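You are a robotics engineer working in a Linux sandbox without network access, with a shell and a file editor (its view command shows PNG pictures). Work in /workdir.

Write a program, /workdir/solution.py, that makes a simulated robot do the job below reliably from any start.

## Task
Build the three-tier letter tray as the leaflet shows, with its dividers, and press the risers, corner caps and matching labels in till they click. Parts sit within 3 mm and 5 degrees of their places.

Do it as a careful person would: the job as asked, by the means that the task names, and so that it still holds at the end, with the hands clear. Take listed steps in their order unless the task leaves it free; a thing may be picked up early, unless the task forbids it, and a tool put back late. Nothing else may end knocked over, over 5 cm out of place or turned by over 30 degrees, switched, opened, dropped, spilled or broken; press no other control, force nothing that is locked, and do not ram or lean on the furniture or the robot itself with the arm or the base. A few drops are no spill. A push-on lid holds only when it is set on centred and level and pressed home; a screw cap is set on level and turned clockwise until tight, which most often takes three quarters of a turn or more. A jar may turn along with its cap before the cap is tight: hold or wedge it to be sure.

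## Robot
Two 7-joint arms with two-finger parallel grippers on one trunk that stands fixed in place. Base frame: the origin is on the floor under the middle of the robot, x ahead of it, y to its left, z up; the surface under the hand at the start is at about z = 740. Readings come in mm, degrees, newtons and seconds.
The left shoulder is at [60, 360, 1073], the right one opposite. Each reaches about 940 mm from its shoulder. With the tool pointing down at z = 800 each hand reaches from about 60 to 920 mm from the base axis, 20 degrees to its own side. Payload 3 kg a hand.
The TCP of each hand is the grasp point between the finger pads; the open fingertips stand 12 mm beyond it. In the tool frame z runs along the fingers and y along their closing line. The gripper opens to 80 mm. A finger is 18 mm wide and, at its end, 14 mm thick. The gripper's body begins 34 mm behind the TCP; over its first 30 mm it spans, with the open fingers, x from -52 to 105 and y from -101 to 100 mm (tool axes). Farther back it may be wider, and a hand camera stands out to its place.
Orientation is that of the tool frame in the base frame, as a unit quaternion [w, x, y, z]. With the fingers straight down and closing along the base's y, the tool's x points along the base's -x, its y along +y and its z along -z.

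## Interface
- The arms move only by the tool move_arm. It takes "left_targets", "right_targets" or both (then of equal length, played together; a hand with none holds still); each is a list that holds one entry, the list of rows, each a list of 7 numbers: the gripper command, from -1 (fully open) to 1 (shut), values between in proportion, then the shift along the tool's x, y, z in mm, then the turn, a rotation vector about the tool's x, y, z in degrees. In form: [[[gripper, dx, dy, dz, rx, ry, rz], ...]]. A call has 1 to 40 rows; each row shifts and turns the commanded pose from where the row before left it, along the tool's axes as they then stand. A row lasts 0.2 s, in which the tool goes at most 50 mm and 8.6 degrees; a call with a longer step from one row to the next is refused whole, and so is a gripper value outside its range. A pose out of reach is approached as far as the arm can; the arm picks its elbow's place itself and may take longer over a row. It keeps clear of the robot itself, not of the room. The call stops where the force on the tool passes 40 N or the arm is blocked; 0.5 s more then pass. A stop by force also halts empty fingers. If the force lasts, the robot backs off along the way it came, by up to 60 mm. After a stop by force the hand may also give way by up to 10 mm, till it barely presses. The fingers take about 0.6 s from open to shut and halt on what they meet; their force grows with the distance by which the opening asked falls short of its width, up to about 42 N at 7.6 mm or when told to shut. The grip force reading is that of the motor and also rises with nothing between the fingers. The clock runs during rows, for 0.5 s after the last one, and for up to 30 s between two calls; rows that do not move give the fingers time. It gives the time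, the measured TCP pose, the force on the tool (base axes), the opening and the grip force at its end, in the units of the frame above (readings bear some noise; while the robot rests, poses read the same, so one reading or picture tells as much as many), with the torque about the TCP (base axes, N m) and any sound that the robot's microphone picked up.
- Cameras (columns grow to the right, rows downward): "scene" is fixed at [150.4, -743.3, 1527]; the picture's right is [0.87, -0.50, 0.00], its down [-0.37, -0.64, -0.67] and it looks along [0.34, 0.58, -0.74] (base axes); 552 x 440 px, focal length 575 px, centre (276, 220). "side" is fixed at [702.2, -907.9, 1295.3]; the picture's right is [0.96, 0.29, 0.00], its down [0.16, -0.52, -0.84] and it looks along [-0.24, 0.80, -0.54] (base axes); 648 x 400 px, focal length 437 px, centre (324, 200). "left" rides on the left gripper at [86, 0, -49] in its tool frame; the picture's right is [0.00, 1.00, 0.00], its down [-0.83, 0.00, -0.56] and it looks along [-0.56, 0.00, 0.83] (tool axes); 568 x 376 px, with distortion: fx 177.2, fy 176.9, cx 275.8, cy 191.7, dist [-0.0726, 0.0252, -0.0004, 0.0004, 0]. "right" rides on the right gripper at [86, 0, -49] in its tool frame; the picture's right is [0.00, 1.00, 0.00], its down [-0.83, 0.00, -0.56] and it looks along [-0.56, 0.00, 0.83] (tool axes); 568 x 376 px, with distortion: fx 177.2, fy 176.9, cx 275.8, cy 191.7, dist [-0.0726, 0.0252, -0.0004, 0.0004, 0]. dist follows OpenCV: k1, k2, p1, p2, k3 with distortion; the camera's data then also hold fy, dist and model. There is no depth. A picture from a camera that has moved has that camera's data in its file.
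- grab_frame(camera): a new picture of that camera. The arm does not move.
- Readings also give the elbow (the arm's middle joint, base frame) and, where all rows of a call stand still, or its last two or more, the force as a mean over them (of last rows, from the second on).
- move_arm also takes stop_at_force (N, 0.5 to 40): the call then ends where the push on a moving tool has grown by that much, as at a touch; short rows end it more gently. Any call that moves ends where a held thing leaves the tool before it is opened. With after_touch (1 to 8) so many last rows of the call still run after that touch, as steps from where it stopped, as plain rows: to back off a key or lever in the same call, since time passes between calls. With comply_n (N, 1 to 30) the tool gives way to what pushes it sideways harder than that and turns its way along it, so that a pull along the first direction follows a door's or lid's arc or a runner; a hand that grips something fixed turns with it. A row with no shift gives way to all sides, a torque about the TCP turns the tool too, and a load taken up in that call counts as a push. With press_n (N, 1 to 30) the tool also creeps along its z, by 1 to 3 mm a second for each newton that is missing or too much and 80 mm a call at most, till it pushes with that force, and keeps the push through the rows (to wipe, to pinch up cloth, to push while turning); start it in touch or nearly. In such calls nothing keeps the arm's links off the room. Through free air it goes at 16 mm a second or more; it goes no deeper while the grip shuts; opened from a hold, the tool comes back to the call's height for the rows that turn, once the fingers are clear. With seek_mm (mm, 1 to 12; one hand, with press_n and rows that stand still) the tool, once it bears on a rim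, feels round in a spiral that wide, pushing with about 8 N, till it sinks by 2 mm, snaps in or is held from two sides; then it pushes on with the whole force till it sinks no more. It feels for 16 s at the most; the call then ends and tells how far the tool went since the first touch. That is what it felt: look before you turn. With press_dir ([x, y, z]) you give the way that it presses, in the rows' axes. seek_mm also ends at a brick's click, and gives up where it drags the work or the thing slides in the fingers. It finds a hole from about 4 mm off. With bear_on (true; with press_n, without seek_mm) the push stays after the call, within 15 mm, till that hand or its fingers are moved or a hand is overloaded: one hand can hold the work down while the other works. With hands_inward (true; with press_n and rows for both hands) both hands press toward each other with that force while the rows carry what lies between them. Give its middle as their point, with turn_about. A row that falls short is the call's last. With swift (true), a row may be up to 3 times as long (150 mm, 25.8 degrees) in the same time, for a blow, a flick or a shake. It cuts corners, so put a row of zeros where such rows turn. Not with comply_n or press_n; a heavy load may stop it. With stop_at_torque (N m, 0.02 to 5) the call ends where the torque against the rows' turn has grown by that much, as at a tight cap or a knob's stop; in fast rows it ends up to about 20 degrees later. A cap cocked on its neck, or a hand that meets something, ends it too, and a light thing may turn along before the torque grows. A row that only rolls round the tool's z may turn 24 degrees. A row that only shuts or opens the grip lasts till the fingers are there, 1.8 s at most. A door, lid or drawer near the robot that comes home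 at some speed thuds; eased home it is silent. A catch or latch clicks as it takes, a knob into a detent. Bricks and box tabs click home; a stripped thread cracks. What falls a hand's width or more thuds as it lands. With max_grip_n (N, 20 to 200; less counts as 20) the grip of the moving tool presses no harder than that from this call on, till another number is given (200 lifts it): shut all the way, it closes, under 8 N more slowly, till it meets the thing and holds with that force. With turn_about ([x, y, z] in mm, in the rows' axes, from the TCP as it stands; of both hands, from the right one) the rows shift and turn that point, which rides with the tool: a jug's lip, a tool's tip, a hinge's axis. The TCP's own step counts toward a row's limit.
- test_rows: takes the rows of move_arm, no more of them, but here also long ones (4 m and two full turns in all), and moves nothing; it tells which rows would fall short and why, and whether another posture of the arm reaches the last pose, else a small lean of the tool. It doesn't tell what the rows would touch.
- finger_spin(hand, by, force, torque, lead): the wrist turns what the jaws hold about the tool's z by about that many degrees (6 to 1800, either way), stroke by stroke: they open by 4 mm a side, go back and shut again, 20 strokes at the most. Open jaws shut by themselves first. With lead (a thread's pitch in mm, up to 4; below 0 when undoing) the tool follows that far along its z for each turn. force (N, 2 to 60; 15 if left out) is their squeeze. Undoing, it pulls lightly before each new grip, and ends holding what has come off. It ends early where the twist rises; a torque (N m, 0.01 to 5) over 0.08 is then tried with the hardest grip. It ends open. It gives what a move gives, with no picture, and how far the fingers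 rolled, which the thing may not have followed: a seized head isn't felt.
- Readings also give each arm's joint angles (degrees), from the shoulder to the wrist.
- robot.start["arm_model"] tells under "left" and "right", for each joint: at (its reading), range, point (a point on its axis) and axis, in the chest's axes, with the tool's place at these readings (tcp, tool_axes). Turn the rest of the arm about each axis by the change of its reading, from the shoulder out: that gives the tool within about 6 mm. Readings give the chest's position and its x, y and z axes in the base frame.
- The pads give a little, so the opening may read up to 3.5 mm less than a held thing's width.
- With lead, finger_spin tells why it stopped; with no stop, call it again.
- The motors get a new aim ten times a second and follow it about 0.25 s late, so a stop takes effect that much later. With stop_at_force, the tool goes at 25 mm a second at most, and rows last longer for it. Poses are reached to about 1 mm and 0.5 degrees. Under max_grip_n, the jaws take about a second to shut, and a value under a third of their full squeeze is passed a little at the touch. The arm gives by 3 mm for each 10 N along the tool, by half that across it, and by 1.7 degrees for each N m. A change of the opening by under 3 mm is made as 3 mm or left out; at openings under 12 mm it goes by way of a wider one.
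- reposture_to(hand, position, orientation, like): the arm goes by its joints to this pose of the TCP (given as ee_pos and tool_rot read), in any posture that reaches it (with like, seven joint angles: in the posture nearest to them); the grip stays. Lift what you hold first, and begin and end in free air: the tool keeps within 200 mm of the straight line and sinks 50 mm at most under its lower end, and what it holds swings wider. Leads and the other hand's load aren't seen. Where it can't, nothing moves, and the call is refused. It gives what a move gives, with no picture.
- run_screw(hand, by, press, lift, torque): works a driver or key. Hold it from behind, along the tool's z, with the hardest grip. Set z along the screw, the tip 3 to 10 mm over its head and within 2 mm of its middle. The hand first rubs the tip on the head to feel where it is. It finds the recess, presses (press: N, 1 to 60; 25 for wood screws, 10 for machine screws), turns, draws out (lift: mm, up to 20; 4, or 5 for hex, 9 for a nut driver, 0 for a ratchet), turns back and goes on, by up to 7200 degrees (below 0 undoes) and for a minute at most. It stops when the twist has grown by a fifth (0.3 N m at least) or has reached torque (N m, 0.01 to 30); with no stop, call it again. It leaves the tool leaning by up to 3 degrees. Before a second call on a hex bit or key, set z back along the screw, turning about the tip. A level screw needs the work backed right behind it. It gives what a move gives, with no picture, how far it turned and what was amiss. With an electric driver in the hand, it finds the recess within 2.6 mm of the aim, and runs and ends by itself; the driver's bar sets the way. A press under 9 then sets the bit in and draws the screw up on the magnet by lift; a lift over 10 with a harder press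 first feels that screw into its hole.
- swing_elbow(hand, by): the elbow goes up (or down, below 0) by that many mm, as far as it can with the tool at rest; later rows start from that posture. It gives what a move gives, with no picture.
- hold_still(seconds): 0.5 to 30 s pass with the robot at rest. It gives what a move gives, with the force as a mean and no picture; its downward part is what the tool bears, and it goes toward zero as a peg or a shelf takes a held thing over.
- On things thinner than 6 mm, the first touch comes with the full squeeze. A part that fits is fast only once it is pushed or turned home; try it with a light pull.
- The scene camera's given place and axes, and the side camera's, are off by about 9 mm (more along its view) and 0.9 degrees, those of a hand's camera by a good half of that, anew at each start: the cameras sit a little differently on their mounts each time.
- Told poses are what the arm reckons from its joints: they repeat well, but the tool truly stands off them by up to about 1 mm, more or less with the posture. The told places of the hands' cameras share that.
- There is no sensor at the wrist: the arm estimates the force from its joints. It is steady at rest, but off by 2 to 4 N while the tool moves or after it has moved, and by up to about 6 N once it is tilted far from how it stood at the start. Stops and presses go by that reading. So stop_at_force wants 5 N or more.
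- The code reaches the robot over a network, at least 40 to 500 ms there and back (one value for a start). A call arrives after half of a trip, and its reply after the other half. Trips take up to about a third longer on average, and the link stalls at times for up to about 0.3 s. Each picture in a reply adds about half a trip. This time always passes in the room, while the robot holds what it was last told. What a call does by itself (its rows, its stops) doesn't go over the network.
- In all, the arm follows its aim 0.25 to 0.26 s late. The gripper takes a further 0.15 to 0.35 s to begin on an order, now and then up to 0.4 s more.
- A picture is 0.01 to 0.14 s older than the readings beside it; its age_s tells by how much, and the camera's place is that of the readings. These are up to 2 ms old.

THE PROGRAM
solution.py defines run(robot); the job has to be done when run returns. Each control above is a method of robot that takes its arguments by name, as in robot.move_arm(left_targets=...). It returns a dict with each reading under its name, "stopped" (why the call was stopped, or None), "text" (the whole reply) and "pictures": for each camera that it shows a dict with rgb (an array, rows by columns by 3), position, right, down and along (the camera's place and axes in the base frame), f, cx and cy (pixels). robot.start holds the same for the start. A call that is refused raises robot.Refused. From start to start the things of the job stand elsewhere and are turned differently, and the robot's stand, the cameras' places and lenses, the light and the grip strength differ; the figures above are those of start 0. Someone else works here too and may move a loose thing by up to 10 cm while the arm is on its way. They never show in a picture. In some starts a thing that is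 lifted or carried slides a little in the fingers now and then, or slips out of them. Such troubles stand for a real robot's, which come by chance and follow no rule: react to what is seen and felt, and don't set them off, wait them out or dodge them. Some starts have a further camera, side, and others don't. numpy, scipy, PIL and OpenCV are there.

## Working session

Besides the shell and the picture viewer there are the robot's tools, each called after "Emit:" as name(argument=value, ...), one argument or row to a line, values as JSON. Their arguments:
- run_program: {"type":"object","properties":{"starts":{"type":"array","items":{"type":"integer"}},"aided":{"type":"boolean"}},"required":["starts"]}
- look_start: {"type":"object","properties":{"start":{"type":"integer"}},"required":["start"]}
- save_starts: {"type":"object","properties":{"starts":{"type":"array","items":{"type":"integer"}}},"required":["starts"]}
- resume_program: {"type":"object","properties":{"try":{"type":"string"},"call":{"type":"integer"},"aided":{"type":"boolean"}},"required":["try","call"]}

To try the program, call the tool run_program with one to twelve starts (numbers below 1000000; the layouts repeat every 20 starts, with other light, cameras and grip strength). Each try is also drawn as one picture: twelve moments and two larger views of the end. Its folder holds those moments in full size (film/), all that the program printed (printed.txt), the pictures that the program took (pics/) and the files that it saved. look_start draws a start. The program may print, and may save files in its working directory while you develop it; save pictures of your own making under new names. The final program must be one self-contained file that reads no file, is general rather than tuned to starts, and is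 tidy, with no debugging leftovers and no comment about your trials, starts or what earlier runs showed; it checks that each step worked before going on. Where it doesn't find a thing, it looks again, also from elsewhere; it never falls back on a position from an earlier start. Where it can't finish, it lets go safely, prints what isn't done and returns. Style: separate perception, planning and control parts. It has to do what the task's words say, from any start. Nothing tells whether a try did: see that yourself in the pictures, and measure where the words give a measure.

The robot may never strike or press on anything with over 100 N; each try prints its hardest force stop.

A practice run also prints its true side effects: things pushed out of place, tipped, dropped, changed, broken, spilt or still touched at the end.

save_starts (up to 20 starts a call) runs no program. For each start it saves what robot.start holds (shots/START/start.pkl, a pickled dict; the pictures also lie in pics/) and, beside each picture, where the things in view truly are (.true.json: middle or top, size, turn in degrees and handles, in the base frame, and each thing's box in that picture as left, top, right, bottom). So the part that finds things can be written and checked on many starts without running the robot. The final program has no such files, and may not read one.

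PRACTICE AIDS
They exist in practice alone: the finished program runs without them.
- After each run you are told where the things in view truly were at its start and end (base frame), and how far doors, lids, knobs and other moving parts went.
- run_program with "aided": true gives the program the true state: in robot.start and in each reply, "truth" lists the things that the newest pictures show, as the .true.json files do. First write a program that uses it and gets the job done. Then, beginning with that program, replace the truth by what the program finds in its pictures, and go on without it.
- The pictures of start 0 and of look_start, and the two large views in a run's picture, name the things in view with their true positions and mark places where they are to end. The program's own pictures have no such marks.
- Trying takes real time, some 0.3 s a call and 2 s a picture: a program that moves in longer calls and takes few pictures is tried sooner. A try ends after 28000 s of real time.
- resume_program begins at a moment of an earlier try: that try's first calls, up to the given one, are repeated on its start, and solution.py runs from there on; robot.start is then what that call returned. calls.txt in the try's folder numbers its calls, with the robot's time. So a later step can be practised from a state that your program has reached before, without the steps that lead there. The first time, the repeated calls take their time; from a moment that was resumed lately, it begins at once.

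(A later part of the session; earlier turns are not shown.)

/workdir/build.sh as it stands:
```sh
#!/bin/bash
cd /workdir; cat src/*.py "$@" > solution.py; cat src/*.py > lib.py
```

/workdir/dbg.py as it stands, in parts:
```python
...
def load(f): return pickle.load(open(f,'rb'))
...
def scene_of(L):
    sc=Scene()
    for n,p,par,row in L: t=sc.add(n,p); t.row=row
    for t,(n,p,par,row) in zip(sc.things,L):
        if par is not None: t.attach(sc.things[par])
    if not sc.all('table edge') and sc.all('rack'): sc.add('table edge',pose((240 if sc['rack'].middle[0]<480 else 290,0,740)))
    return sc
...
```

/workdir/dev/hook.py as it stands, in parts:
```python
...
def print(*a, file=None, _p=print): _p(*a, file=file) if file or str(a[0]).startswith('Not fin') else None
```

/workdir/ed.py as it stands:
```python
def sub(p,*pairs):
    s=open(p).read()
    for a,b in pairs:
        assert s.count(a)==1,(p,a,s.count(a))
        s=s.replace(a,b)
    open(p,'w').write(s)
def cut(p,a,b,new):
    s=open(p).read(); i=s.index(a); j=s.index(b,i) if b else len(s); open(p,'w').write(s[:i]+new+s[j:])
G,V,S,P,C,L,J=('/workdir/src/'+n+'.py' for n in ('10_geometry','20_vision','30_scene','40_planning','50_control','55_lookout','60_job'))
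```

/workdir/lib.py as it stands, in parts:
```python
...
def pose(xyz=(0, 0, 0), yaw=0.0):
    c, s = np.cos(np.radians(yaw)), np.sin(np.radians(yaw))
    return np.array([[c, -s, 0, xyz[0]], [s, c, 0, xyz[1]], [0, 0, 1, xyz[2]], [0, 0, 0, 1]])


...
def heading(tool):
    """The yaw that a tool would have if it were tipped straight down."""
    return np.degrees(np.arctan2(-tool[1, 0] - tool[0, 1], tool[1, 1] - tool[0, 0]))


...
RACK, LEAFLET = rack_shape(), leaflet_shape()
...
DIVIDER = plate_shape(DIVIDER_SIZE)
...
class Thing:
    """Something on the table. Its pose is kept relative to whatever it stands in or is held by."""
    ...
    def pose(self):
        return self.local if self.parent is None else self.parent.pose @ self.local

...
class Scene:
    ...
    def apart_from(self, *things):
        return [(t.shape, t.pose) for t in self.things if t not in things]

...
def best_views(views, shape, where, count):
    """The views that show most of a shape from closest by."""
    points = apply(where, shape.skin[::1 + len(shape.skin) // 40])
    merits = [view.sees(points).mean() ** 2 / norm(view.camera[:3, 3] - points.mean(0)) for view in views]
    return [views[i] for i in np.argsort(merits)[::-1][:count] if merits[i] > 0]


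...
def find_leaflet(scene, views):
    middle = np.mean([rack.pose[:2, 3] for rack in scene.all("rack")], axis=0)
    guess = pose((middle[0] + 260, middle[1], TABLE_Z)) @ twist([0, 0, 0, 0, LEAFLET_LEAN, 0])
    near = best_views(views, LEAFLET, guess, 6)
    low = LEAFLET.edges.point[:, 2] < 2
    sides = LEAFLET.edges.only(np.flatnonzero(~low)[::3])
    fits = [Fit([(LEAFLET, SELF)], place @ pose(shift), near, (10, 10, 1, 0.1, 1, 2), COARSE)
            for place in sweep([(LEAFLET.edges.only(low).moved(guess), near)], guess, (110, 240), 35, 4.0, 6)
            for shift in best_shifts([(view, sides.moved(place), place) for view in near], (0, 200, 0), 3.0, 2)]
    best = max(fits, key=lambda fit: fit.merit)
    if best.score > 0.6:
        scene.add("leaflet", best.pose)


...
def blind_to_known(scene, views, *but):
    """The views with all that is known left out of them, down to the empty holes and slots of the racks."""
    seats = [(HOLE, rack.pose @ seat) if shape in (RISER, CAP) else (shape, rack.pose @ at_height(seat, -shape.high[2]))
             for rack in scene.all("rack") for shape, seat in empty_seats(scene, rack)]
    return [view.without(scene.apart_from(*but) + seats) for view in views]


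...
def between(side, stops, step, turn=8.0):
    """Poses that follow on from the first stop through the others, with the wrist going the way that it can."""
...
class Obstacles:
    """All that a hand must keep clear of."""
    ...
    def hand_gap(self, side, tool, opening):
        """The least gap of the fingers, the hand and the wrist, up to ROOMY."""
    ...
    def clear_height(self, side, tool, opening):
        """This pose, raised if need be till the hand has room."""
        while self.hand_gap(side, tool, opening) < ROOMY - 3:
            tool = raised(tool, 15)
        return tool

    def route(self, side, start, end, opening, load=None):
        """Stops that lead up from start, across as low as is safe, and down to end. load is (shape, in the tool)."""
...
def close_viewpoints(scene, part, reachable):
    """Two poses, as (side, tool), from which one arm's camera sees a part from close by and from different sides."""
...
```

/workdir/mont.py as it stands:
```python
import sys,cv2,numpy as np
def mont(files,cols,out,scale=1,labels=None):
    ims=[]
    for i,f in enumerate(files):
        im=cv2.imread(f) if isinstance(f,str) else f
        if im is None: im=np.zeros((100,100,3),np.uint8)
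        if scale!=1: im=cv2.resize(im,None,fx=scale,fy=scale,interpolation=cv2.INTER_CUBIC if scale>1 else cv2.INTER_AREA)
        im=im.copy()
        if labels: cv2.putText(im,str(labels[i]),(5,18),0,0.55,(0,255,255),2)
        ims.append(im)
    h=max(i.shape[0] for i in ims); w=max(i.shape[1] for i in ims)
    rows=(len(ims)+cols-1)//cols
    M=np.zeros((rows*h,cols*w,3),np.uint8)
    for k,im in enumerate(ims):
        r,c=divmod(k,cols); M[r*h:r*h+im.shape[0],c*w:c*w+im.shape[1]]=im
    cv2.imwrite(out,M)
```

```bash
cd /workdir && python - <<'E'
from ed import *
sub(S,("""    near = best_views(views, LEAFLET, guess, 6)
""","""    near = blind_to_known(scene, best_views(views, LEAFLET, guess, 6))
"""),("(110, 240), 35, 4.0, 6)","(110, 240), 35, 4.0, 8)"))
E
./build.sh && OMP_NUM_THREADS=1 timeout 560 python t79.py 022/0 025/200 031/334 031/339 028/300 028/301
```

```text
022_start0 19s err 1.1 missing [] bad []
025_start200 19s err 1.6 missing [] bad []
031_start334 19s err 0.7 missing [] bad []
031_start339 19s err 1.3 missing [] bad []
028_start300 18s err 1.5 missing [] bad []
028_start301 19s err 1.0 missing [] bad []
6 surveys 0 bad
```

```bash
cd /workdir && python lg.py -q runs/031_start336 | cut -c1-200 | head -70
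```

```text
== runs/031_start336
[83] riser r l0 w13  !![93]DROP_riser_[468._-83._823.] F0.57@468,-83,771
[255] riser r l0 w13  !![265]DROP_riser_[476._-89._839.] F0.73@476,-88,771
[289] riser r l24 w14  !![297]the_fingers_missed_the_riser F0.59@506,-80,747 !![331]SLID_4_True_[-118._17.]
[334] riser r l0 w16  SETDOWN t756.9 F0.61@585,-287,747 !![369]SLID_3_True_[118._-18.]
[373] riser r l12 w13 HAND t6.8 p:1.5 p*0.1 OK
[443] orange label r l0 w4  !![452]the_right_hand_met_something SETDOWN t763.0 F0.65@579,-290,754
[524] riser l l0 w13  !![539]DROP_riser_[479._124._883.] F0.65@479,123,771
[563] riser l l46 w14  SETDOWN t781.9 F0.76@421,309,771
[674] cap r l0 w17  !![686]DROP_cap_[505._-77._937.] !![709]SLID_0_False_[0._0.]
[710] cap l l12 w17  t1.5 p*0.2 OK !![738]SLID_0_False_[0._0.]
[739] cream label l l0 w4  t8.0 p:7.3 t6.7 p:0.7 p*-0.4 OK !![789]SLID_0_False_[0._0.]
[790] cap l l24 w17  t1.0 p*-0.1 OK !![823]SLID_0_False_[0._0.] !![823]no_plan !![823]SLID_0_False_[0._0.] !![823]no_plan !![823]SLID_0_False_[0._0.] !![823]no_plan !![823]SLID_0_False_[0._0.] !![823]
[824] divider r l0 w2  !![834]DROP_divider_[474._-84._943.] F0.39@477,-76,759 F0.08@484,-90,753 F0.22@461,-99,778 F0.01@501,-51,915 F0.17@409,-201,762 F0.21@498,-208,747 F0.15@370,6,911 F0.27@465,-86,
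[1039] divider r l3 w37  !![1041]is_not_where_it_was F0.31@477,-79,750 F0.19@442,-81,768 F0.2@520,223,773 F0.09@489,17,742 F0.25@477,-78,749 F0.12@531,18,761 F0.33@246,30,742 F0.08@496,-211,755 F0.16@
[1414] divider r l12 w41  !![1416]is_not_where_it_was F0.36@478,-76,759 F0.12@478,-93,770 F0.19@478,-76,759 F0.19@515,18,742 F0.06@276,33,890 F0.13@500,-112,756 F0.31@478,-76,760 F0.04@442,-33,913 F0.
[1571] divider r l3 w37 HAND !![1573]is_not_where_it_was F0.32@474,-85,759 F0.17@479,-85,759 !![1603]the_right_hand_met_something F0.43@478,-81,742 F0.54@427,54,897
[1637] divider l l8 w2  !![1639]has_moved
[1642] divider l l8 w2  !![1645]the_left_hand_met_something
[1648] divider l l8 w2  !![1650]is_not_where_it_was F0.56@432,58,896
[1672] divider l l5 w2  !![1724]LOST_the_cream_tray_is_not_to_be_found SETDOWN t776.0 F0.65@434,411,759
```

```bash
cd /workdir && python top.py 031/336:823 031/336:1600 031/336 && cat runs/031_start336/printed.txt | cut -c1-200 | tail -32; ls runs/031_start336 | grep -v '^v0\|^v1\|^state' | head
```

```text
calls.txt
film
film.png
joints.txt
log.txt
pics
printed.txt
solution.py
```

View /workdir/v/a.png

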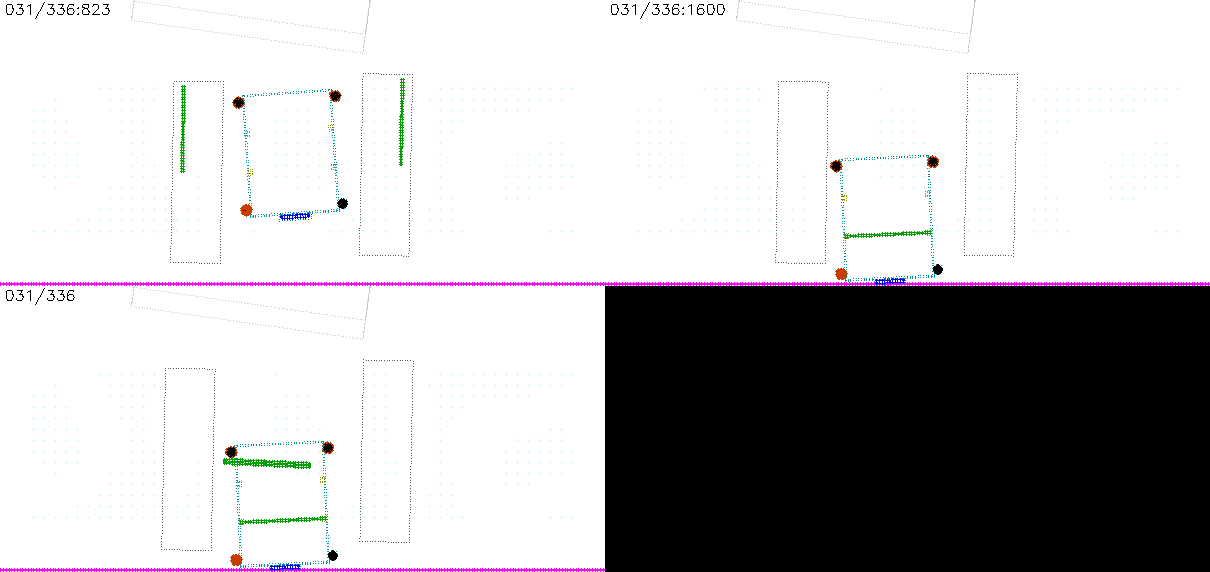

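```bash
cd /workdir && cat lg.py | head -50; grep -n "" runs/031_start336/log.txt | sed -n '1,3p' | cut -c1-200; grep -n "^\[6[89][0-9]\]\|^\[70[0-9]\]" runs/031_start336/log.txt | cut -c1-220 | head -30
```

```text
import sys,re
# compact log: one line per pick; -q leaves out plain successes
quiet='-q' in sys.argv
def out(line):
    if line and not (quiet and '!!' not in line and 'HAND' not in line and 'SETD' not in line and line.count(' t')<3): print(line[:420])
for d in sys.argv[1:]:
    if d=='-q': continue
    print('==',d); line=''; last=None; n=0
    for l in open(d+'/log.txt'):
        c,r=re.match(r'\[(\d+)\] (.*)',l.rstrip()).groups() if l.startswith('[') else ('',l)
        r=r.strip()
        if r.startswith('PICK'):
            m=re.match(r'PICK (.*?) \[.*?\] (\w)\w+ hd (\S+) lean (\S+) w (\S+) cost (\S+) (\w*) ?cpu',r); out(line); last=None
            line=f'[{c}] {m[1]} {m[2]} l{m[4]} w{float(m[5]):.0f} {m[7][:4]}'
        elif r.startswith('touch'):
            z=re.findall(r'\[(.*?)\]',r); line+=' t%.1f'%float(z[1].split()[2])
        elif r.startswith('press'):
            m=re.match(r'press \((\d+),\) (\w+) \[(.*?)\]',r); line+=' p%s%.1f'%('*' if m[2]=='True' else ':',float(m[3].split()[2]))
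        elif r.startswith('TROUBLE'):
            t=re.sub(r'the (\w+ label|riser|cap|divider) |no (\w+ label|riser|cap|divider) ',lambda m:'' if m[1] else 'no ',r[8:]).replace('could be taken from where it was','plan').replace(' ','_')
            if t!=last and 'purpose' not in t and 'SKIP' not in t: line+=f' !![{c}]'+re.sub('_+','_',t)
            last=t
        elif r.startswith('fallen'): m=re.search(r'(\d\.\d+) \[(.*?)\]',r); line+=' F%s@%s'%(m[1],','.join(str(round(float(x))) for x in m[2].split()))
        elif r.startswith('SETDOWN'): line+=' SETDOWN'
        elif r.startswith('DONE'): line+=' OK'
    out(line)
1:[44]   cap 0.83 [ 443.27 -226.39  747.26] tilt 0 yaw 0
2:[52]   cap 0.82 [ 632.11 -222.93  747.39] tilt 0 yaw 0
3:[55] PICK riser [321. 167. 754.] left hd -151 lean 0 w 13.1 cost 0.6  cpu 21
215:[683]   closed 16.8 [-0.46 -0.2  -0.46]
216:[686]   # ['heard: thud']
217:[686] TROUBLE DROP cap [505. -77. 937.]
218:[688]   closed 0.0 [-0.46 -0.2  -0.46]
219:[688] TROUBLE let go on purpose
220:[699]   refit cream tray [-0.06  0.05  0.    0.    0.    0.12] 0.84 881
221:[699]   refit rack [-0.05 -1.99  0.    0.    0.    0.18] 1.00 39
222:[699]   refit rack [0.15 0.55 0.   0.   0.   0.17] 0.87 1315
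223:[699]   likely [[478.0, -96.0, 759.0], [298.0, -24.0, 759.0]]
224:[707]   cap 0.71 [475.82 -96.37 751.53] tilt 180 yaw 0
225:[709] TROUBLE SLID 0 False [0. 0.]
```

View /workdir/runs/031_start336/film.png

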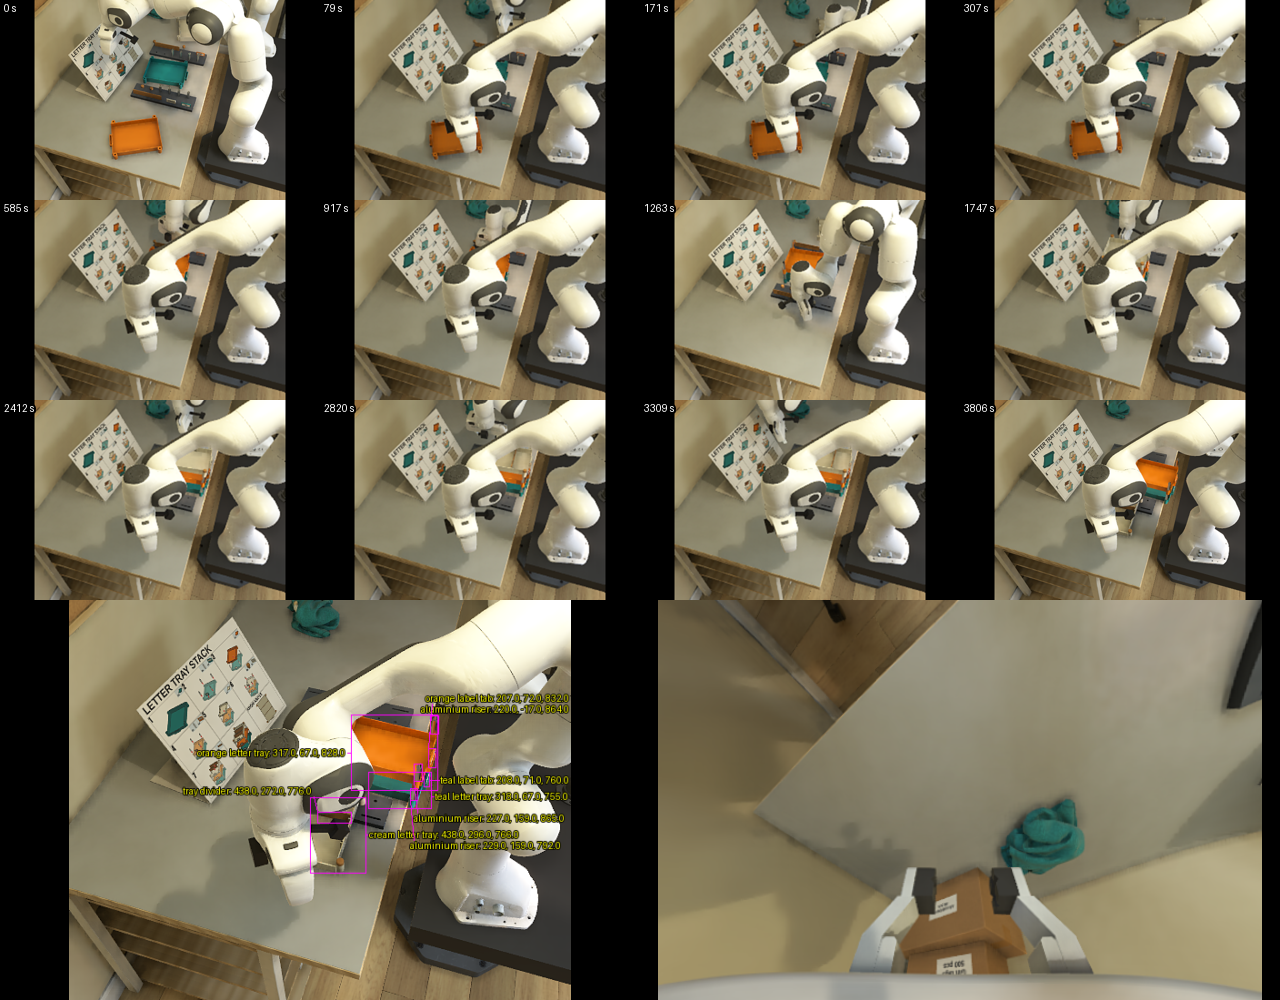

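```bash
cd /workdir && awk -F'[][]' '$2>=1560' runs/031_start336/log.txt | cut -c1-170 | grep -v "refit rack" | head -75; cat dev/gapdrops.py | head -60
```

```text
[1567]   fallen divider 0.23 [347.53  33.47 907.33] z [ 0.26 -0.03  0.97] x [-0.04  1.    0.04]
[1571] PICK divider [479. -94. 758.] right hd -177 lean 3 w 37.0 cost 14.1 HANDOVER cpu 1128
[1573]   refit divider [0. 0. 0. 0. 0. 0.] 0.37 130
[1573] TROUBLE the divider is not where it was
[1584]   likely [[476.0, -79.0, 752.0], [485.0, -114.0, 759.0], [400.0, -60.0, 759.0], [520.0, -14.0, 766.0]]
[1592]   fallen divider 0.32 [474.12 -84.74 759.01] z [-0.  0.  1.] x [-1.   -0.06 -0.  ]
[1600]   fallen divider 0.17 [479.16 -85.08 759.01] z [-0.  0.  1.] x [-1.   -0.07 -0.  ]
[1603]   # ['stopped in row 19 (right hand): the force on the tool passed its limit at 43 N (the readings are from after the stop); the commanded pose is now the measured
[1603] TROUBLE the right hand met something
[1614]   likely [[476.0, -82.0, 742.0], [446.0, 56.0, 901.0], [467.0, 28.0, 898.0], [435.0, -4.0, 908.0]]
[1624]   fallen divider 0.43 [477.64 -81.33 741.5 ] z [ 0.06 -1.    0.  ] x [ 1.    0.06 -0.  ]
[1634]   fallen divider 0.54 [426.84  53.8  896.84] z [ 0.14 -0.    0.99] x [ 0.05  1.   -0.  ]
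[1637] PICK divider [424.  54. 878.] left hd -93 lean 8 w 2.3 cost 1.8  cpu 1177
[1639]   refit divider [ 8.2   8.36  0.    0.   -0.    0.08] 0.93 186
[1639] TROUBLE the divider has moved
[1642] PICK divider [432.  62. 878.] left hd -93 lean 8 w 2.3 cost 3.5  cpu 1178
[1644]   refit divider [2.42 2.99 0.   0.   0.   0.05] 0.65 218
[1645]   # ["stopped in row 5 (left hand): the force on the tool changed by as much as was asked; the commanded pose now lies on the row's line, as far along as the tool 
[1645] TROUBLE the left hand met something
[1648] PICK divider [435.  65. 878.] left hd -93 lean 8 w 2.3 cost 5.9  cpu 1178
[1650]   refit divider [0. 0. 0. 0. 0. 0.] 0.44 103
[1650] TROUBLE the divider is not where it was
[1661]   likely [[442.0, 42.0, 900.0], [476.0, -81.0, 749.0], [374.0, -11.0, 907.0], [457.0, -21.0, 903.0]]
[1669]   fallen divider 0.56 [431.78  58.18 896.15] z [-0.1   0.01  1.  ] x [-0.05 -1.    0.  ]
[1672] PICK divider [434.  58. 877.] left hd -93 lean 5 w 2.3 cost 1.8  cpu 1196
[1674]   refit divider [ 0.02  1.92  0.   -0.   -0.   -0.07] 0.73 241
[1679]   closed 3.5 [-0.41 -0.14 -1.24]
[1682]   held divider [-0.25  0.01 -1.75 -0.01  0.16 -0.  ] 0.73 274 0.73 True
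[1682]   refit cream tray [0. 0. 0. 0. 0. 0.] 0.09 109
[1692]   refit cream tray [0. 0. 0. 0. 0. 0.] 0.19 465
[1692]   refit cream tray [0. 0. 0. 0. 0. 0.] 0.19 570
[1692]   refit cream tray [0. 0. 0. 0. 0. 0.] 0.18 605
[1692]   refit cream tray [0. 0. 0. 0. 0. 0.] 0.18 492
[1692]   refit cream tray [0. 0. 0. 0. 0. 0.] 0.17 611
[1692]   refit cream tray [0. 0. 0. 0. 0. 0.] 0.17 581
[1708]   refit cream tray [0. 0. 0. 0. 0. 0.] 0.19 572
[1708]   refit cream tray [0. 0. 0. 0. 0. 0.] 0.17 552
[1708]   refit cream tray [0. 0. 0. 0. 0. 0.] 0.17 562
[1708]   refit cream tray [0. 0. 0. 0. 0. 0.] 0.19 585
[1708]   refit cream tray [0. 0. 0. 0. 0. 0.] 0.17 553
[1708]   refit cream tray [0. 0. 0. 0. 0. 0.] 0.21 472
[1724]   refit cream tray [0. 0. 0. 0. 0. 0.] 0.15 238
[1724]   refit cream tray [0. 0. 0. 0. 0. 0.] 0.17 236
[1724]   refit cream tray [0. 0. 0. 0. 0. 0.] 0.14 272
[1724]   refit cream tray [0. 0. 0. 0. 0. 0.] 0.22 341
[1724]   refit cream tray [0. 0. 0. 0. 0. 0.] 0.18 353
[1724]   refit cream tray [0. 0. 0. 0. 0. 0.] 0.17 268
[1724] TROUBLE LOST the cream tray is not to be found
[1724] TROUBLE SKIP divider
[1726] SETDOWN divider [440. 410. 740.]
[1728]   touch [439.5 410.2 790.7] -> [439.5 409.1 776. ] lean 1 True yaw 0 0 T [ 0.22 -0.18  0.22]
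[1739]   fallen divider 0.65 [434.46 411.08 759.15] z [-0.  0.  1.] x [ 1. -0.  0.]

# dev only: let go of parts on purpose during a carry, to practise recovery
DROP = dict(riser=0.2, label=0.2, cap=0.3, divider=0.3, tray=0)
@wrap_(Job, '__init__')
def _(old, self, robot):
    old(self, robot); CUR['rng'] = np.random.default_rng(int(abs(robot.start['pictures']['left']['rgb'].astype(int).sum())) + globals().get('SALT', 0)); CUR['dropped'] = set()
@wrap_(Job, 'pick')
def _(old, self, part, plan):
    CUR['drop'] = len(self.steps) not in CUR['dropped'] and CUR['rng'].random() < DROP[part.name.split()[-1]]
    CUR['dropped'].add(len(self.steps)); return old(self, part, plan)
@wrap_(Body, 'travel')
def _(old, self, arm, goal):
    load = self.load(arm)
    if not (load and CUR.get('drop')): return old(self, arm, goal)
    CUR['drop'] = False
    base = self.scene['teal tray']; rng = CUR['rng']
    spot = base.middle + (rng.uniform(-90, 100), SIDES[arm.side] * rng.uniform(98, 112), 0); spot[2] = 790
    t = shifted(arm.tool, spot - load.middle)
    if load.shape is DIVIDER: t = shifted(t, (base.middle[0] - spot[0], 0, 0))
    old(self, arm, self.obstacles(arm).clear_height(arm.side, t, 40)); poses = [arm.tool] * 4; k = 1
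    rows = arm._rows(poses)
    for r in rows: r[0] = 1 - (arm.hold.width + 14) / 40
    for first in range(0, len(rows), 40): self.call('move_arm', **{arm.side + '_targets': [rows[first:first + 40]]})
    say('TROUBLE DROP', load.name, poses[k][:3, 3].round())
    arm.move(raised(arm.tool, 30)); arm.grip(0); raise Trouble('let go on purpose')
@wrap_(Job, 'do')
def _(old, self, step):
    try: old(self, step)
    except Lost:
        if 'tray' in step.name: raise
        say('TROUBLE SKIP', step.name)
        for p in [p for p in self.scene.strays() if p.name == step.name][:1]: self.scene.things.remove(p)
```

```bash
cd /workdir && awk -F'[][]' '$2>=830 && $2<=1560' runs/031_start336/log.txt | grep -v "refit rack\|refit cream\|likely\|fallen divider 0.[012]" | cut -c1-170 | head -60; sed -n '1601,1604p' runs/031_start336/calls.txt | cut -c1-250
```

```text
[831]   closed 2.5 [ 0.2  -0.23 -0.1 ]
[834]   # ['heard: thud']
[834] TROUBLE DROP divider [474. -84. 943.]
[836]   closed 0.0 [ 0.2  -0.23 -0.1 ]
[836] TROUBLE let go on purpose
[855]   fallen divider 0.39 [476.58 -75.92 758.78] z [-0.05  1.    0.05] x [-1.   -0.05 -0.02]
[913]   stands_at [ 538. -180.  746.] True
[998]   test right hand would fall short: row 3, 4 (row 3: the arm would meet the other arm; short by 38.0 mm and 2.0 degrees; no clear posture reaches the last pose from
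[999]   test right hand would fall short: row 3, 4 (row 3: the arm would meet the other arm; short by 40.0 mm and 5.0 degrees; no clear posture reaches the last pose from
[1000]   test right hand would fall short: row 3, 4 (row 3: the arm would meet the other arm; short by 41.0 mm and 7.0 degrees; no clear posture reaches the last pose fro
[1001]   test right hand would fall short: row 4, 5 (row 4: the arm would meet the other arm; short by 41.0 mm and 9.0 degrees; no clear posture reaches the last pose fro
[1002]   test right hand would fall short: row 4, 5 (row 4: the arm would meet the other arm; short by 40.0 mm and 11.0 degrees; no clear posture reaches the last pose fr
[1003]   test right hand would fall short: row 5, 6 (row 5: the arm would meet the other arm; short by 40.0 mm and 13.0 degrees; no clear posture reaches the last pose fr
[1004]   test right hand would fall short: row 6, 7 (row 6: the arm would meet the other arm; short by 39.0 mm and 15.0 degrees; no clear posture reaches the last pose fr
[1005]   test right hand would fall short: row 3, 4 (row 3: the arm would meet the other arm; short by 37.0 mm and 0.0 degrees; no clear posture reaches the last pose fro
[1032]   closed 2.9 [ 0.2  -0.23 -0.1 ]
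[1036] TROUBLE SLID 4 True [-118.   17.]
[1039] PICK divider [478. -95. 758.] right hd -177 lean 3 w 37.0 cost 6.0  cpu 809
[1041]   refit divider [0. 0. 0. 0. 0. 0.] 0.33 116
[1041] TROUBLE the divider is not where it was
[1060]   fallen divider 0.31 [477.29 -78.54 749.58] z [ 0.05 -0.87  0.49] x [1.   0.06 0.01]
[1122]   stands_at [ 537. -180.  746.] True
[1156]   fallen divider 0.33 [246.23  29.65 741.5 ] z [1.   0.01 0.  ] x [-0.01  1.    0.  ]
[1219] PICK divider [525. 217. 746.] left hd -1 lean 0 w 2.3 cost 0.0  cpu 918
[1226]   closed 2.5 [ 0.17 -0.04 -0.2 ]
[1229]   held divider [-0.18 -0.    0.77  0.01  0.45 -0.  ] 0.91 337 0.91 True
[1239]   touch [ 0.    0.07 27.64] -> [ 0.47  0.4  -0.46] lean 0 True yaw -0.01 -0.01 T [ 0.07  0.06 -0.02]
[1241]   press (8,) False [ 0.46  0.29 -0.66]
[1244]   stands_at [334.  36. 890.] True
[1244] DONE divider
[1265]   fallen divider 0.32 [476.28 -76.11 758.36] z [ 0.06 -1.    0.01] x [1.   0.06 0.01]
[1274]   test left hand would fall short: row 3, 4 (row 3: the arm would meet the other arm; short by 48.0 mm and 3.0 degrees; no clear posture reaches the last pose from
[1276]   test left hand would fall short: row 3, 4 (row 3: the arm would meet the other arm; short by 30.0 mm and 0.0 degrees; no clear posture reaches the last pose from
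[1277]   test left hand would fall short: row 3, 4 (row 3: the arm would meet the other arm; short by 42.0 mm and 3.0 degrees; no clear posture reaches the last pose from
[1278]   test left hand would fall short: row 3, 4 (row 3: the arm would meet the other arm; short by 12.0 mm and 1.0 degrees; no clear posture reaches the last pose from
[1279]   test left hand would fall short: row 3, 4 (row 3: the arm would meet the other arm; short by 37.0 mm and 0.0 degrees; no clear posture reaches the last pose from
[1280]   test left hand would fall short: row 3, 4 (row 3: the arm would meet the other arm; short by 21.0 mm and 1.0 degrees; no clear posture reaches the last pose from
[1281]   test left hand would fall short: row 3, 4 (row 3: the arm would meet the other arm; short by 9.0 mm and 0.0 degrees; no clear posture reaches the last pose from 
[1282]   test left hand would fall short: row 3, 4 (row 3: the arm would meet the other arm; short by 29.0 mm and 0.0 degrees; no clear posture reaches the last pose from
[1292]   test right hand would fall short: row 5, 6 (row 5: the arm would meet the other arm; short by 63.0 mm and 20.0 degrees; no clear posture reaches the last pose fr
[1293]   test right hand would fall short: row 6, 7 (row 6: the arm would meet the other arm; short by 62.0 mm and 23.0 degrees; no clear posture reaches the last pose fr
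[1294]   test right hand would fall short: row 4, 5 (row 4: the arm would meet the other arm; short by 63.0 mm and 14.0 degrees; no clear posture reaches the last pose fr
[1295]   test right hand would fall short: row 4, 5 (row 4: the arm would meet the other arm; short by 63.0 mm and 17.0 degrees; no clear posture reaches the last pose fr
[1343]   fallen divider 0.42 [477.21 -75.53 760.95] z [-0.07  0.97  0.22] x [-1.   -0.07  0.  ]
[1352]   test left hand would fall short: row 6, 7 (row 6: the arm would meet the other arm; short by 59.0 mm and 20.0 degrees; no clear posture reaches the last pose fro
[1403]   test left hand would fall short: row 4, 5 (row 4: the arm would meet the other arm; short by 162.0 mm and 9.0 degrees; no clear posture reaches the last pose fro
[1414] PICK divider [478. -94. 757.] right hd 135 lean 12 w 40.624866166124455 cost 14.1  cpu 1024
[1416]   refit divider [0. 0. 0. 0. 0. 0.] 0.37 136
[1416] TROUBLE the divider is not where it was
[1435]   fallen divider 0.36 [477.51 -75.54 758.77] z [-0.06  1.    0.05] x [-1.   -0.06 -0.02]
[1551]   fallen divider 0.31 [477.81 -75.57 760.05] z [-0.07  0.99  0.08] x [-1.   -0.07  0.01]
1601 3468.1 s test_rows
1602 3468.4 s test_rows
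1603 3472.9 s move_arm
1604 3480.0 s move_arm
```

```bash
cd /workdir && grep "^\[1603\]" runs/031_start336/log.txt | cut -c1-600; head -3 runs/031_start336/joints.txt | cut -c1-300; grep -n "^159[3-9]\|^160[0-6]" runs/031_start336/joints.txt | cut -c1-250; cat dev/hook.py | head -60
```

```text
[1603]   # ['stopped in row 19 (right hand): the force on the tool passed its limit at 43 N (the readings are from after the stop); the commanded pose is now the measured one']
[1603] TROUBLE the right hand met something
1 move_arm [389, 610, 1050, -16, -23, -20, 145, -9, 58, 5] [488, -294, 1032, 4, -17, 5, 143, 2, 54, 7]
2 reposture_to [390, 610, 1051, -35, -22, -2, 145, -1, 57, -2] [488, -294, 1032, 4, -17, 5, 143, 2, 54, 7]
3 move_arm [390, 610, 1050, -35, -22, -2, 145, -1, 57, -2] [390, -610, 1050, -20, -23, -17, 145, -8, 57, 4]
1137:1595 move_arm [390, 610, 1050, -33, -22, -4, 145, -2, 57, 0] [483, -113, 855, -20, 19, 47, 138, -28, 32, -100]
1138:1596 move_arm [390, 610, 1050, -33, -22, -4, 145, -2, 57, 0] [484, -112, 856, -20, 19, 47, 138, -28, 32, -99]
1139:1598 move_arm [390, 610, 1050, -33, -22, -4, 145, -2, 57, 0] [479, -124, 896, -14, 8, 42, 141, -9, 33, -24]
1140:1599 move_arm [390, 610, 1050, -33, -22, -4, 145, -2, 57, 0] [479, -124, 896, -14, 8, 42, 141, -9, 33, -24]
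1141:1603 move_arm [390, 610, 1050, -33, -22, -4, 145, -2, 57, 0] [435, -58, 939, -7, 0, 45, 141, 1, 38, -143]
1142:1604 move_arm [390, 610, 1050, -33, -22, -4, 145, -2, 57, 0] [387, -610, 1052, -74, -28, 35, 145, 18, 60, -17]
1143:1605 reposture_to [390, 610, 1050, -33, -22, -4, 145, -2, 57, 0] [390, -610, 1049, -35, -22, -2, 145, -1, 57, -1]
1144:1606 move_arm [533, -40, 984, 8, 31, 35, 93, -4, 77, 43] [390, -610, 1050, -35, -22, -2, 145, -1, 57, -1]


import pickle, time, sys, traceback, os
np.set_printoptions(precision=2, suppress=True, linewidth=200)
JOB, CALLS, CUR = [], [0], {}
def dump_scene(scene):
    return [(t.name, t.pose, scene.things.index(t.parent) if t.parent in scene.things else None, t.row) for t in scene.things]
def say(*a): print(f'[{CALLS[0]}]', *a, file=open('log.txt', 'a'))
def wrap_(owner, name):
    def deco(new):
        old = owner[name] if isinstance(owner, dict) else getattr(owner, name)
        f = lambda *a, **k: new(old, *a, **k)
        if isinstance(owner, dict): owner[name] = f
        else: setattr(owner, name, f)
    return deco
G = globals()
@wrap_(Body, 'call')
def _(old, self, n, **k):
    CALLS[0] += 1; rep = old(self, n, **k)
    if 'left_ft_torque' in rep: CUR['rep'] = rep
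    if 'truth' in rep: CUR['truth'] = rep['truth']
    if n == 'grab_frame':
        arm = self.arms[k['camera']]
        by = [f.name for f in traceback.extract_stack() if f.name not in ('<lambda>', '_')][-6:]
        pickle.dump(dict(pic=rep['pictures'][arm.side], open=arm.opening, mount=arm.mount, tool=arm.tool, side=arm.side, call=CALLS[0], scene=dump_scene(self.scene), truth=rep.get('truth'), by=by), open(f'v{CALLS[0]:04d}.pkl', 'wb'))
    elif n == 'test_rows':
        if 'short' in rep['text']: say('  test', rep['text'][:200])
    else:
        print(CALLS[0], n, *[np.round(np.r_[rep[h + '_ee_pos'], rep[h + '_joint angles']]).astype(int).tolist() for h in SIDES if h + '_ee_pos' in rep], file=open('joints.txt', 'a'))
        extra = [l for l in rep['text'].split('\n') if l and not l.startswith(('stops so', 'left_', 'right_', 'time_s', 'chest', 'left joints', 'right joints', 'truth'))]
        if extra and not (k.get('stop_at_force') == 5.0 and len(extra) == 1 and 'stopped' in extra[0]): say('  #', str(extra)[:260])
    return rep
@wrap_(Job, '__init__')
def _(old, self, robot): JOB[:] = [self]; old(self, robot)
@wrap_(Trouble, '__init__')
def _(old, self, *a): say('TROUBLE', *a); old(self, *a)
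@wrap_(Lost, '__init__')
def _(old, self, *a): say('TROUBLE LOST', *a); old(self, *a)
@wrap_(G, 'locate')
def _(old, *a, **k): CUR['fit'] = old(*a, **k); return CUR['fit']
@wrap_(G, 'refit')
def _(old, scene, thing, *a, **k):
    p = thing.pose; r = old(scene, thing, *a, **k); f = CUR['fit']; say('  refit', thing.name, difference(thing.pose, p), f'{f.score:.2f} {f.support:.0f}'); return r
@wrap_(G, 'fit_in_hand')
def _(old, part, *a): r = old(part, *a); CUR.setdefault('hand', []).append(r[0]); say('  inhand', part.name, difference(r[1], part.pose), f'{r[0].score:.2f} {r[0].support:.0f}') if len(a[2]) == 1 else 0; return r
@wrap_(G, 'refit_held')
def _(old, scene, part, view):
    CUR['hand'] = []; p = part.local; r = old(scene, part, view); f = CUR['hand'][0]; say('  held', part.name, difference(part.local, p), f'{f.score:.2f} {f.support:.0f} {max(f.score for f in CUR["hand"]):.2f}', r); return r
@wrap_(G, 'fit_cap')
def _(old, *a): r = old(*a); say('  cap', round(r[0], 2), r[1][:3, 3], 'tilt', round(tilt_of(r[1])), 'yaw', round(yaw_of(r[1] @ pitched(-tilt_of(r[1]))))); return r
@wrap_(G, 'fit_fallen')
def _(old, scene, part, *a): r = old(scene, part, *a); say('  fallen', part.name, round(r[0], 2), apply(r[1], part.shape.middle), 'z', r[1][:3, 2], 'x', r[1][:3, 0]); return r
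@wrap_(G, 'likely_places')
def _(old, scene, part, *a): r = old(scene, part, *a); say('  likely', [apply(w, part.shape.middle).round().tolist() for w in r[:4]]); return r
@wrap_(Job, 'pick')
def _(old, self, part, plan):
    p, g = part.pose, part.pose @ plan.hold.tool
    say('PICK', part.name, p[:3, 3].round(), plan.side, 'hd', round(heading(g)), 'lean', round(norm(lean(g))), 'w', plan.hold.width, 'cost', round(plan.cost, 1), 'HANDOVER' * bool(plan.second), 'cpu', round(time.process_time()))
    return old(self, part, plan)
@wrap_(Job, 'close_on')
```

```bash
cd /workdir && cat dbg.py | head -40; cat > t82.py <<'E'
from dbg import *
r=load('runs/031_start336/v1600.pkl'); sc=S(r) if 'S' in globals() else None
print(r.keys())
E
python t82.py
```

```text
from lib import *
import pickle
from mont import mont
np.set_printoptions(precision=2,suppress=True,linewidth=170)
def load(f): return pickle.load(open(f,'rb'))
def draw(view,matches,sc=3,crop=None):
    im=cv2.resize(np.ascontiguousarray(view.image.astype(np.uint8)[:,:,::-1]),None,fx=sc,fy=sc,interpolation=cv2.INTER_CUBIC)
    for m in matches:
        for p,o,c in zip(m.pixel,m.offset,m.contrast):
            cv2.circle(im,tuple(np.round(((p+.5)*sc-.5)*16).astype(int)),14,(0,255,0) if abs(o)<.7 and c>6 else (255,0,255),-1,cv2.LINE_AA,4)
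    if crop=='auto':
        p=np.vstack([m.pixel for m in matches]);lo=np.maximum(p.min(0)-10,0);hi=p.max(0)+10;crop=(*lo.astype(int),*hi.astype(int))
    if crop: im=im[int(crop[1]*sc):int(crop[3]*sc),int(crop[0]*sc):int(crop[2]*sc)]
    return im
def V(r):
    if 'tool' in r: return View(r['pic'],r['tool'][:3,3],r['open'],r['mount'])
    v=View(r['pic'],(0,0,0),r['open'],r['mount']); o=np.array(r['offset']); al=NOMINAL_MOUNT[:3,2]*(-o[2]/0.8268)
    v.tool[:3,3]=np.array(r['pic']['position'])-(o-al*(-1,1,-1))-v.tool[:3,:3]@(NOMINAL_MOUNT[:3,3]+al); return v
def crop_at(v,p,r=30,sc=4,matches=()):
    px=v.project(np.array(p,float)).astype(int); x0,y0=np.clip(px-r,0,(568-2*r,376-2*r))
    return draw(v,matches,sc,(x0,y0,x0+2*r,y0+2*r))
def scene_of(L):
    sc=Scene()
    for n,p,par,row in L: t=sc.add(n,p); t.row=row
    for t,(n,p,par,row) in zip(sc.things,L):
        if par is not None: t.attach(sc.things[par])
    if not sc.all('table edge') and sc.all('rack'): sc.add('table edge',pose((240 if sc['rack'].middle[0]<480 else 290,0,740)))
    return sc
def state_scene(f):
    st=load(f); scene=Scene()
    for n, local, par, row, fitted, sure in st['things']:
        t = scene.add(n, local); t.row, t.fitted, t.sure = row, fitted, sure
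    for t, e in zip(scene.things, st['things']): t.parent = None if e[2] is None else scene.things[e[2]]
    if not scene.all('table edge'): scene.add('table edge',pose((240 if scene['rack'].middle[0]<480 else 290,0,740)))
    scene.bare = st['bare']; return scene, STEPS[len(STEPS) - st['steps']:]
dict_keys(['pic', 'open', 'mount', 'tool', 'side', 'call', 'scene', 'truth', 'by'])
```

```bash
cd /workdir && cat > t82.py <<'E'
from dbg import *
r=load('runs/031_start336/v1600.pkl'); sc=scene_of(r['scene']); t0=r['tool']
for t in sc.things:
    if t.pose[2,3]>860: print(t.name,t.pose[:3,3])
print([(t['name'],t['centre']) for t in r['truth']][:16])
ob=Obstacles(sc.apart_from())
print(t0[:3,3],heading(t0))
for spot in ([400,-60,759],):
    part=Thing('divider',DIVIDER,pose((spot[0],spot[1],740),0))
    for side,tool in close_viewpoints(sc,part,lambda *a:True):
        g=ob.clear_height(side,tool,80)
        st=ob.route(side,t0,g,80); print(side,[ (s[:3,3].round(),round(heading(s))) for s in st])
        P=between(side,[t0,*st],45.); print(len(P),[round(ob.hand_gap(side,p,80)) for p in P]); print(P[18][:3,3] if len(P)>18 else 0)
E
python t82.py
```

```text
cream tray [363.77  37.07 886.  ]
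divider [333.7   35.71 889.8 ]
cream label [248.29  31.84 892.  ]
cap [465.65 -46.41 916.  ]
cap [261.89 120.55 916.  ]
cap [457.69 129.41 916.  ]
[('teal letter tray', [360.0, 37.0, 756.0]), ('orange letter tray', [359.0, 37.0, 829.0]), ('cream letter tray', [359.0, 37.0, 901.0]), ('tray divider', [334.0, 36.0, 909.0]), ('tray divider', [476.0, -79.0, 751.0]), ('aluminium riser', [459.0, 130.0, 795.0]), ('aluminium riser', [458.0, 130.0, 867.0]), ('aluminium riser', [263.0, 121.0, 867.0]), ('aluminium riser', [467.0, -46.0, 795.0]), ('teal label tab', [250.0, 32.0, 762.0]), ('aluminium riser', [271.0, -55.0, 867.0]), ('aluminium riser', [271.0, -55.0, 795.0]), ('aluminium riser', [263.0, 121.0, 795.0]), ('aluminium riser', [466.0, -46.0, 867.0]), ('orange label tab', [249.0, 32.0, 834.0]), ('corner cap', [466.0, -46.0, 918.0])]
[ 478.9 -124.5  895.7] 60.001455561654744
right [(array([ 479., -124.,  941.]), 60), (array([429., -60., 941.]), 180), (array([429., -60., 911.]), 180)]
18 [15, 15, 15, 15, 15, 15, 15, 15, 15, 15, 15, 15, 15, 15, 15, 15, 15, 15]
0
right [(array([ 479., -124.,  911.]), 60), (array([400., -89., 911.]), 90), (array([400., -89., 911.]), 90)]
6 [15, 15, 15, 15, 15, 15]
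0
```

```bash
cd /workdir && cat > t82.py <<'E'
from dbg import *
import glob
fs=[f for f in sorted(glob.glob('runs/031_start336/v*.pkl')) if 1596<int(f[-8:-4])<1616]
ims=[]
for f in fs:
    r=load(f); print(f[-8:-4],r['side'],r['tool'][:3,3].round(),round(heading(r['tool'])),[(t['name'][:6],t['centre'],t.get('turn')) for t in r['truth'] if 'letter' in t['name'] or 'divi' in t['name']])
    ims.append(np.array(r['pic']['rgb'])[:,:,::-1])
cv2.imwrite('v/a.png',np.vstack([np.hstack(ims[:2]),np.hstack(ims[2:4])]))
E
python t82.py
```

```text
1597 right [ 484. -112.  856.] 150 [('teal l', [360.0, 37.0, 756.0], None), ('orange', [359.0, 37.0, 829.0], None), ('cream ', [359.0, 37.0, 901.0], None), ('tray d', [334.0, 36.0, 909.0], None), ('tray d', [476.0, -79.0, 751.0], None)]
1600 right [ 479. -124.  896.] 60 [('teal l', [360.0, 37.0, 756.0], None), ('orange', [359.0, 37.0, 829.0], None), ('cream ', [359.0, 37.0, 901.0], None), ('tray d', [334.0, 36.0, 909.0], None), ('tray d', [476.0, -79.0, 751.0], None)]
1608 left [533. -39. 985.] 0 [('teal l', [322.0, 68.0, 755.0], None), ('orange', [321.0, 69.0, 828.0], None), ('cream ', [320.0, 69.0, 900.0], None), ('tray d', [295.0, 69.0, 908.0], None), ('tray d', [476.0, -78.0, 751.0], None)]
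1611 left [551.  -4. 965.] -80 [('teal l', [322.0, 68.0, 755.0], None), ('orange', [321.0, 69.0, 828.0], None), ('cream ', [320.0, 69.0, 900.0], None), ('tray d', [295.0, 69.0, 908.0], None), ('tray d', [476.0, -78.0, 751.0], None)]
1614 left [621. -42. 945.] -20 [('teal l', [322.0, 68.0, 755.0], None), ('orange', [321.0, 69.0, 828.0], None), ('cream ', [320.0, 69.0, 900.0], None), ('tray d', [295.0, 69.0, 908.0], None), ('tray d', [476.0, -78.0, 751.0], None)]
```

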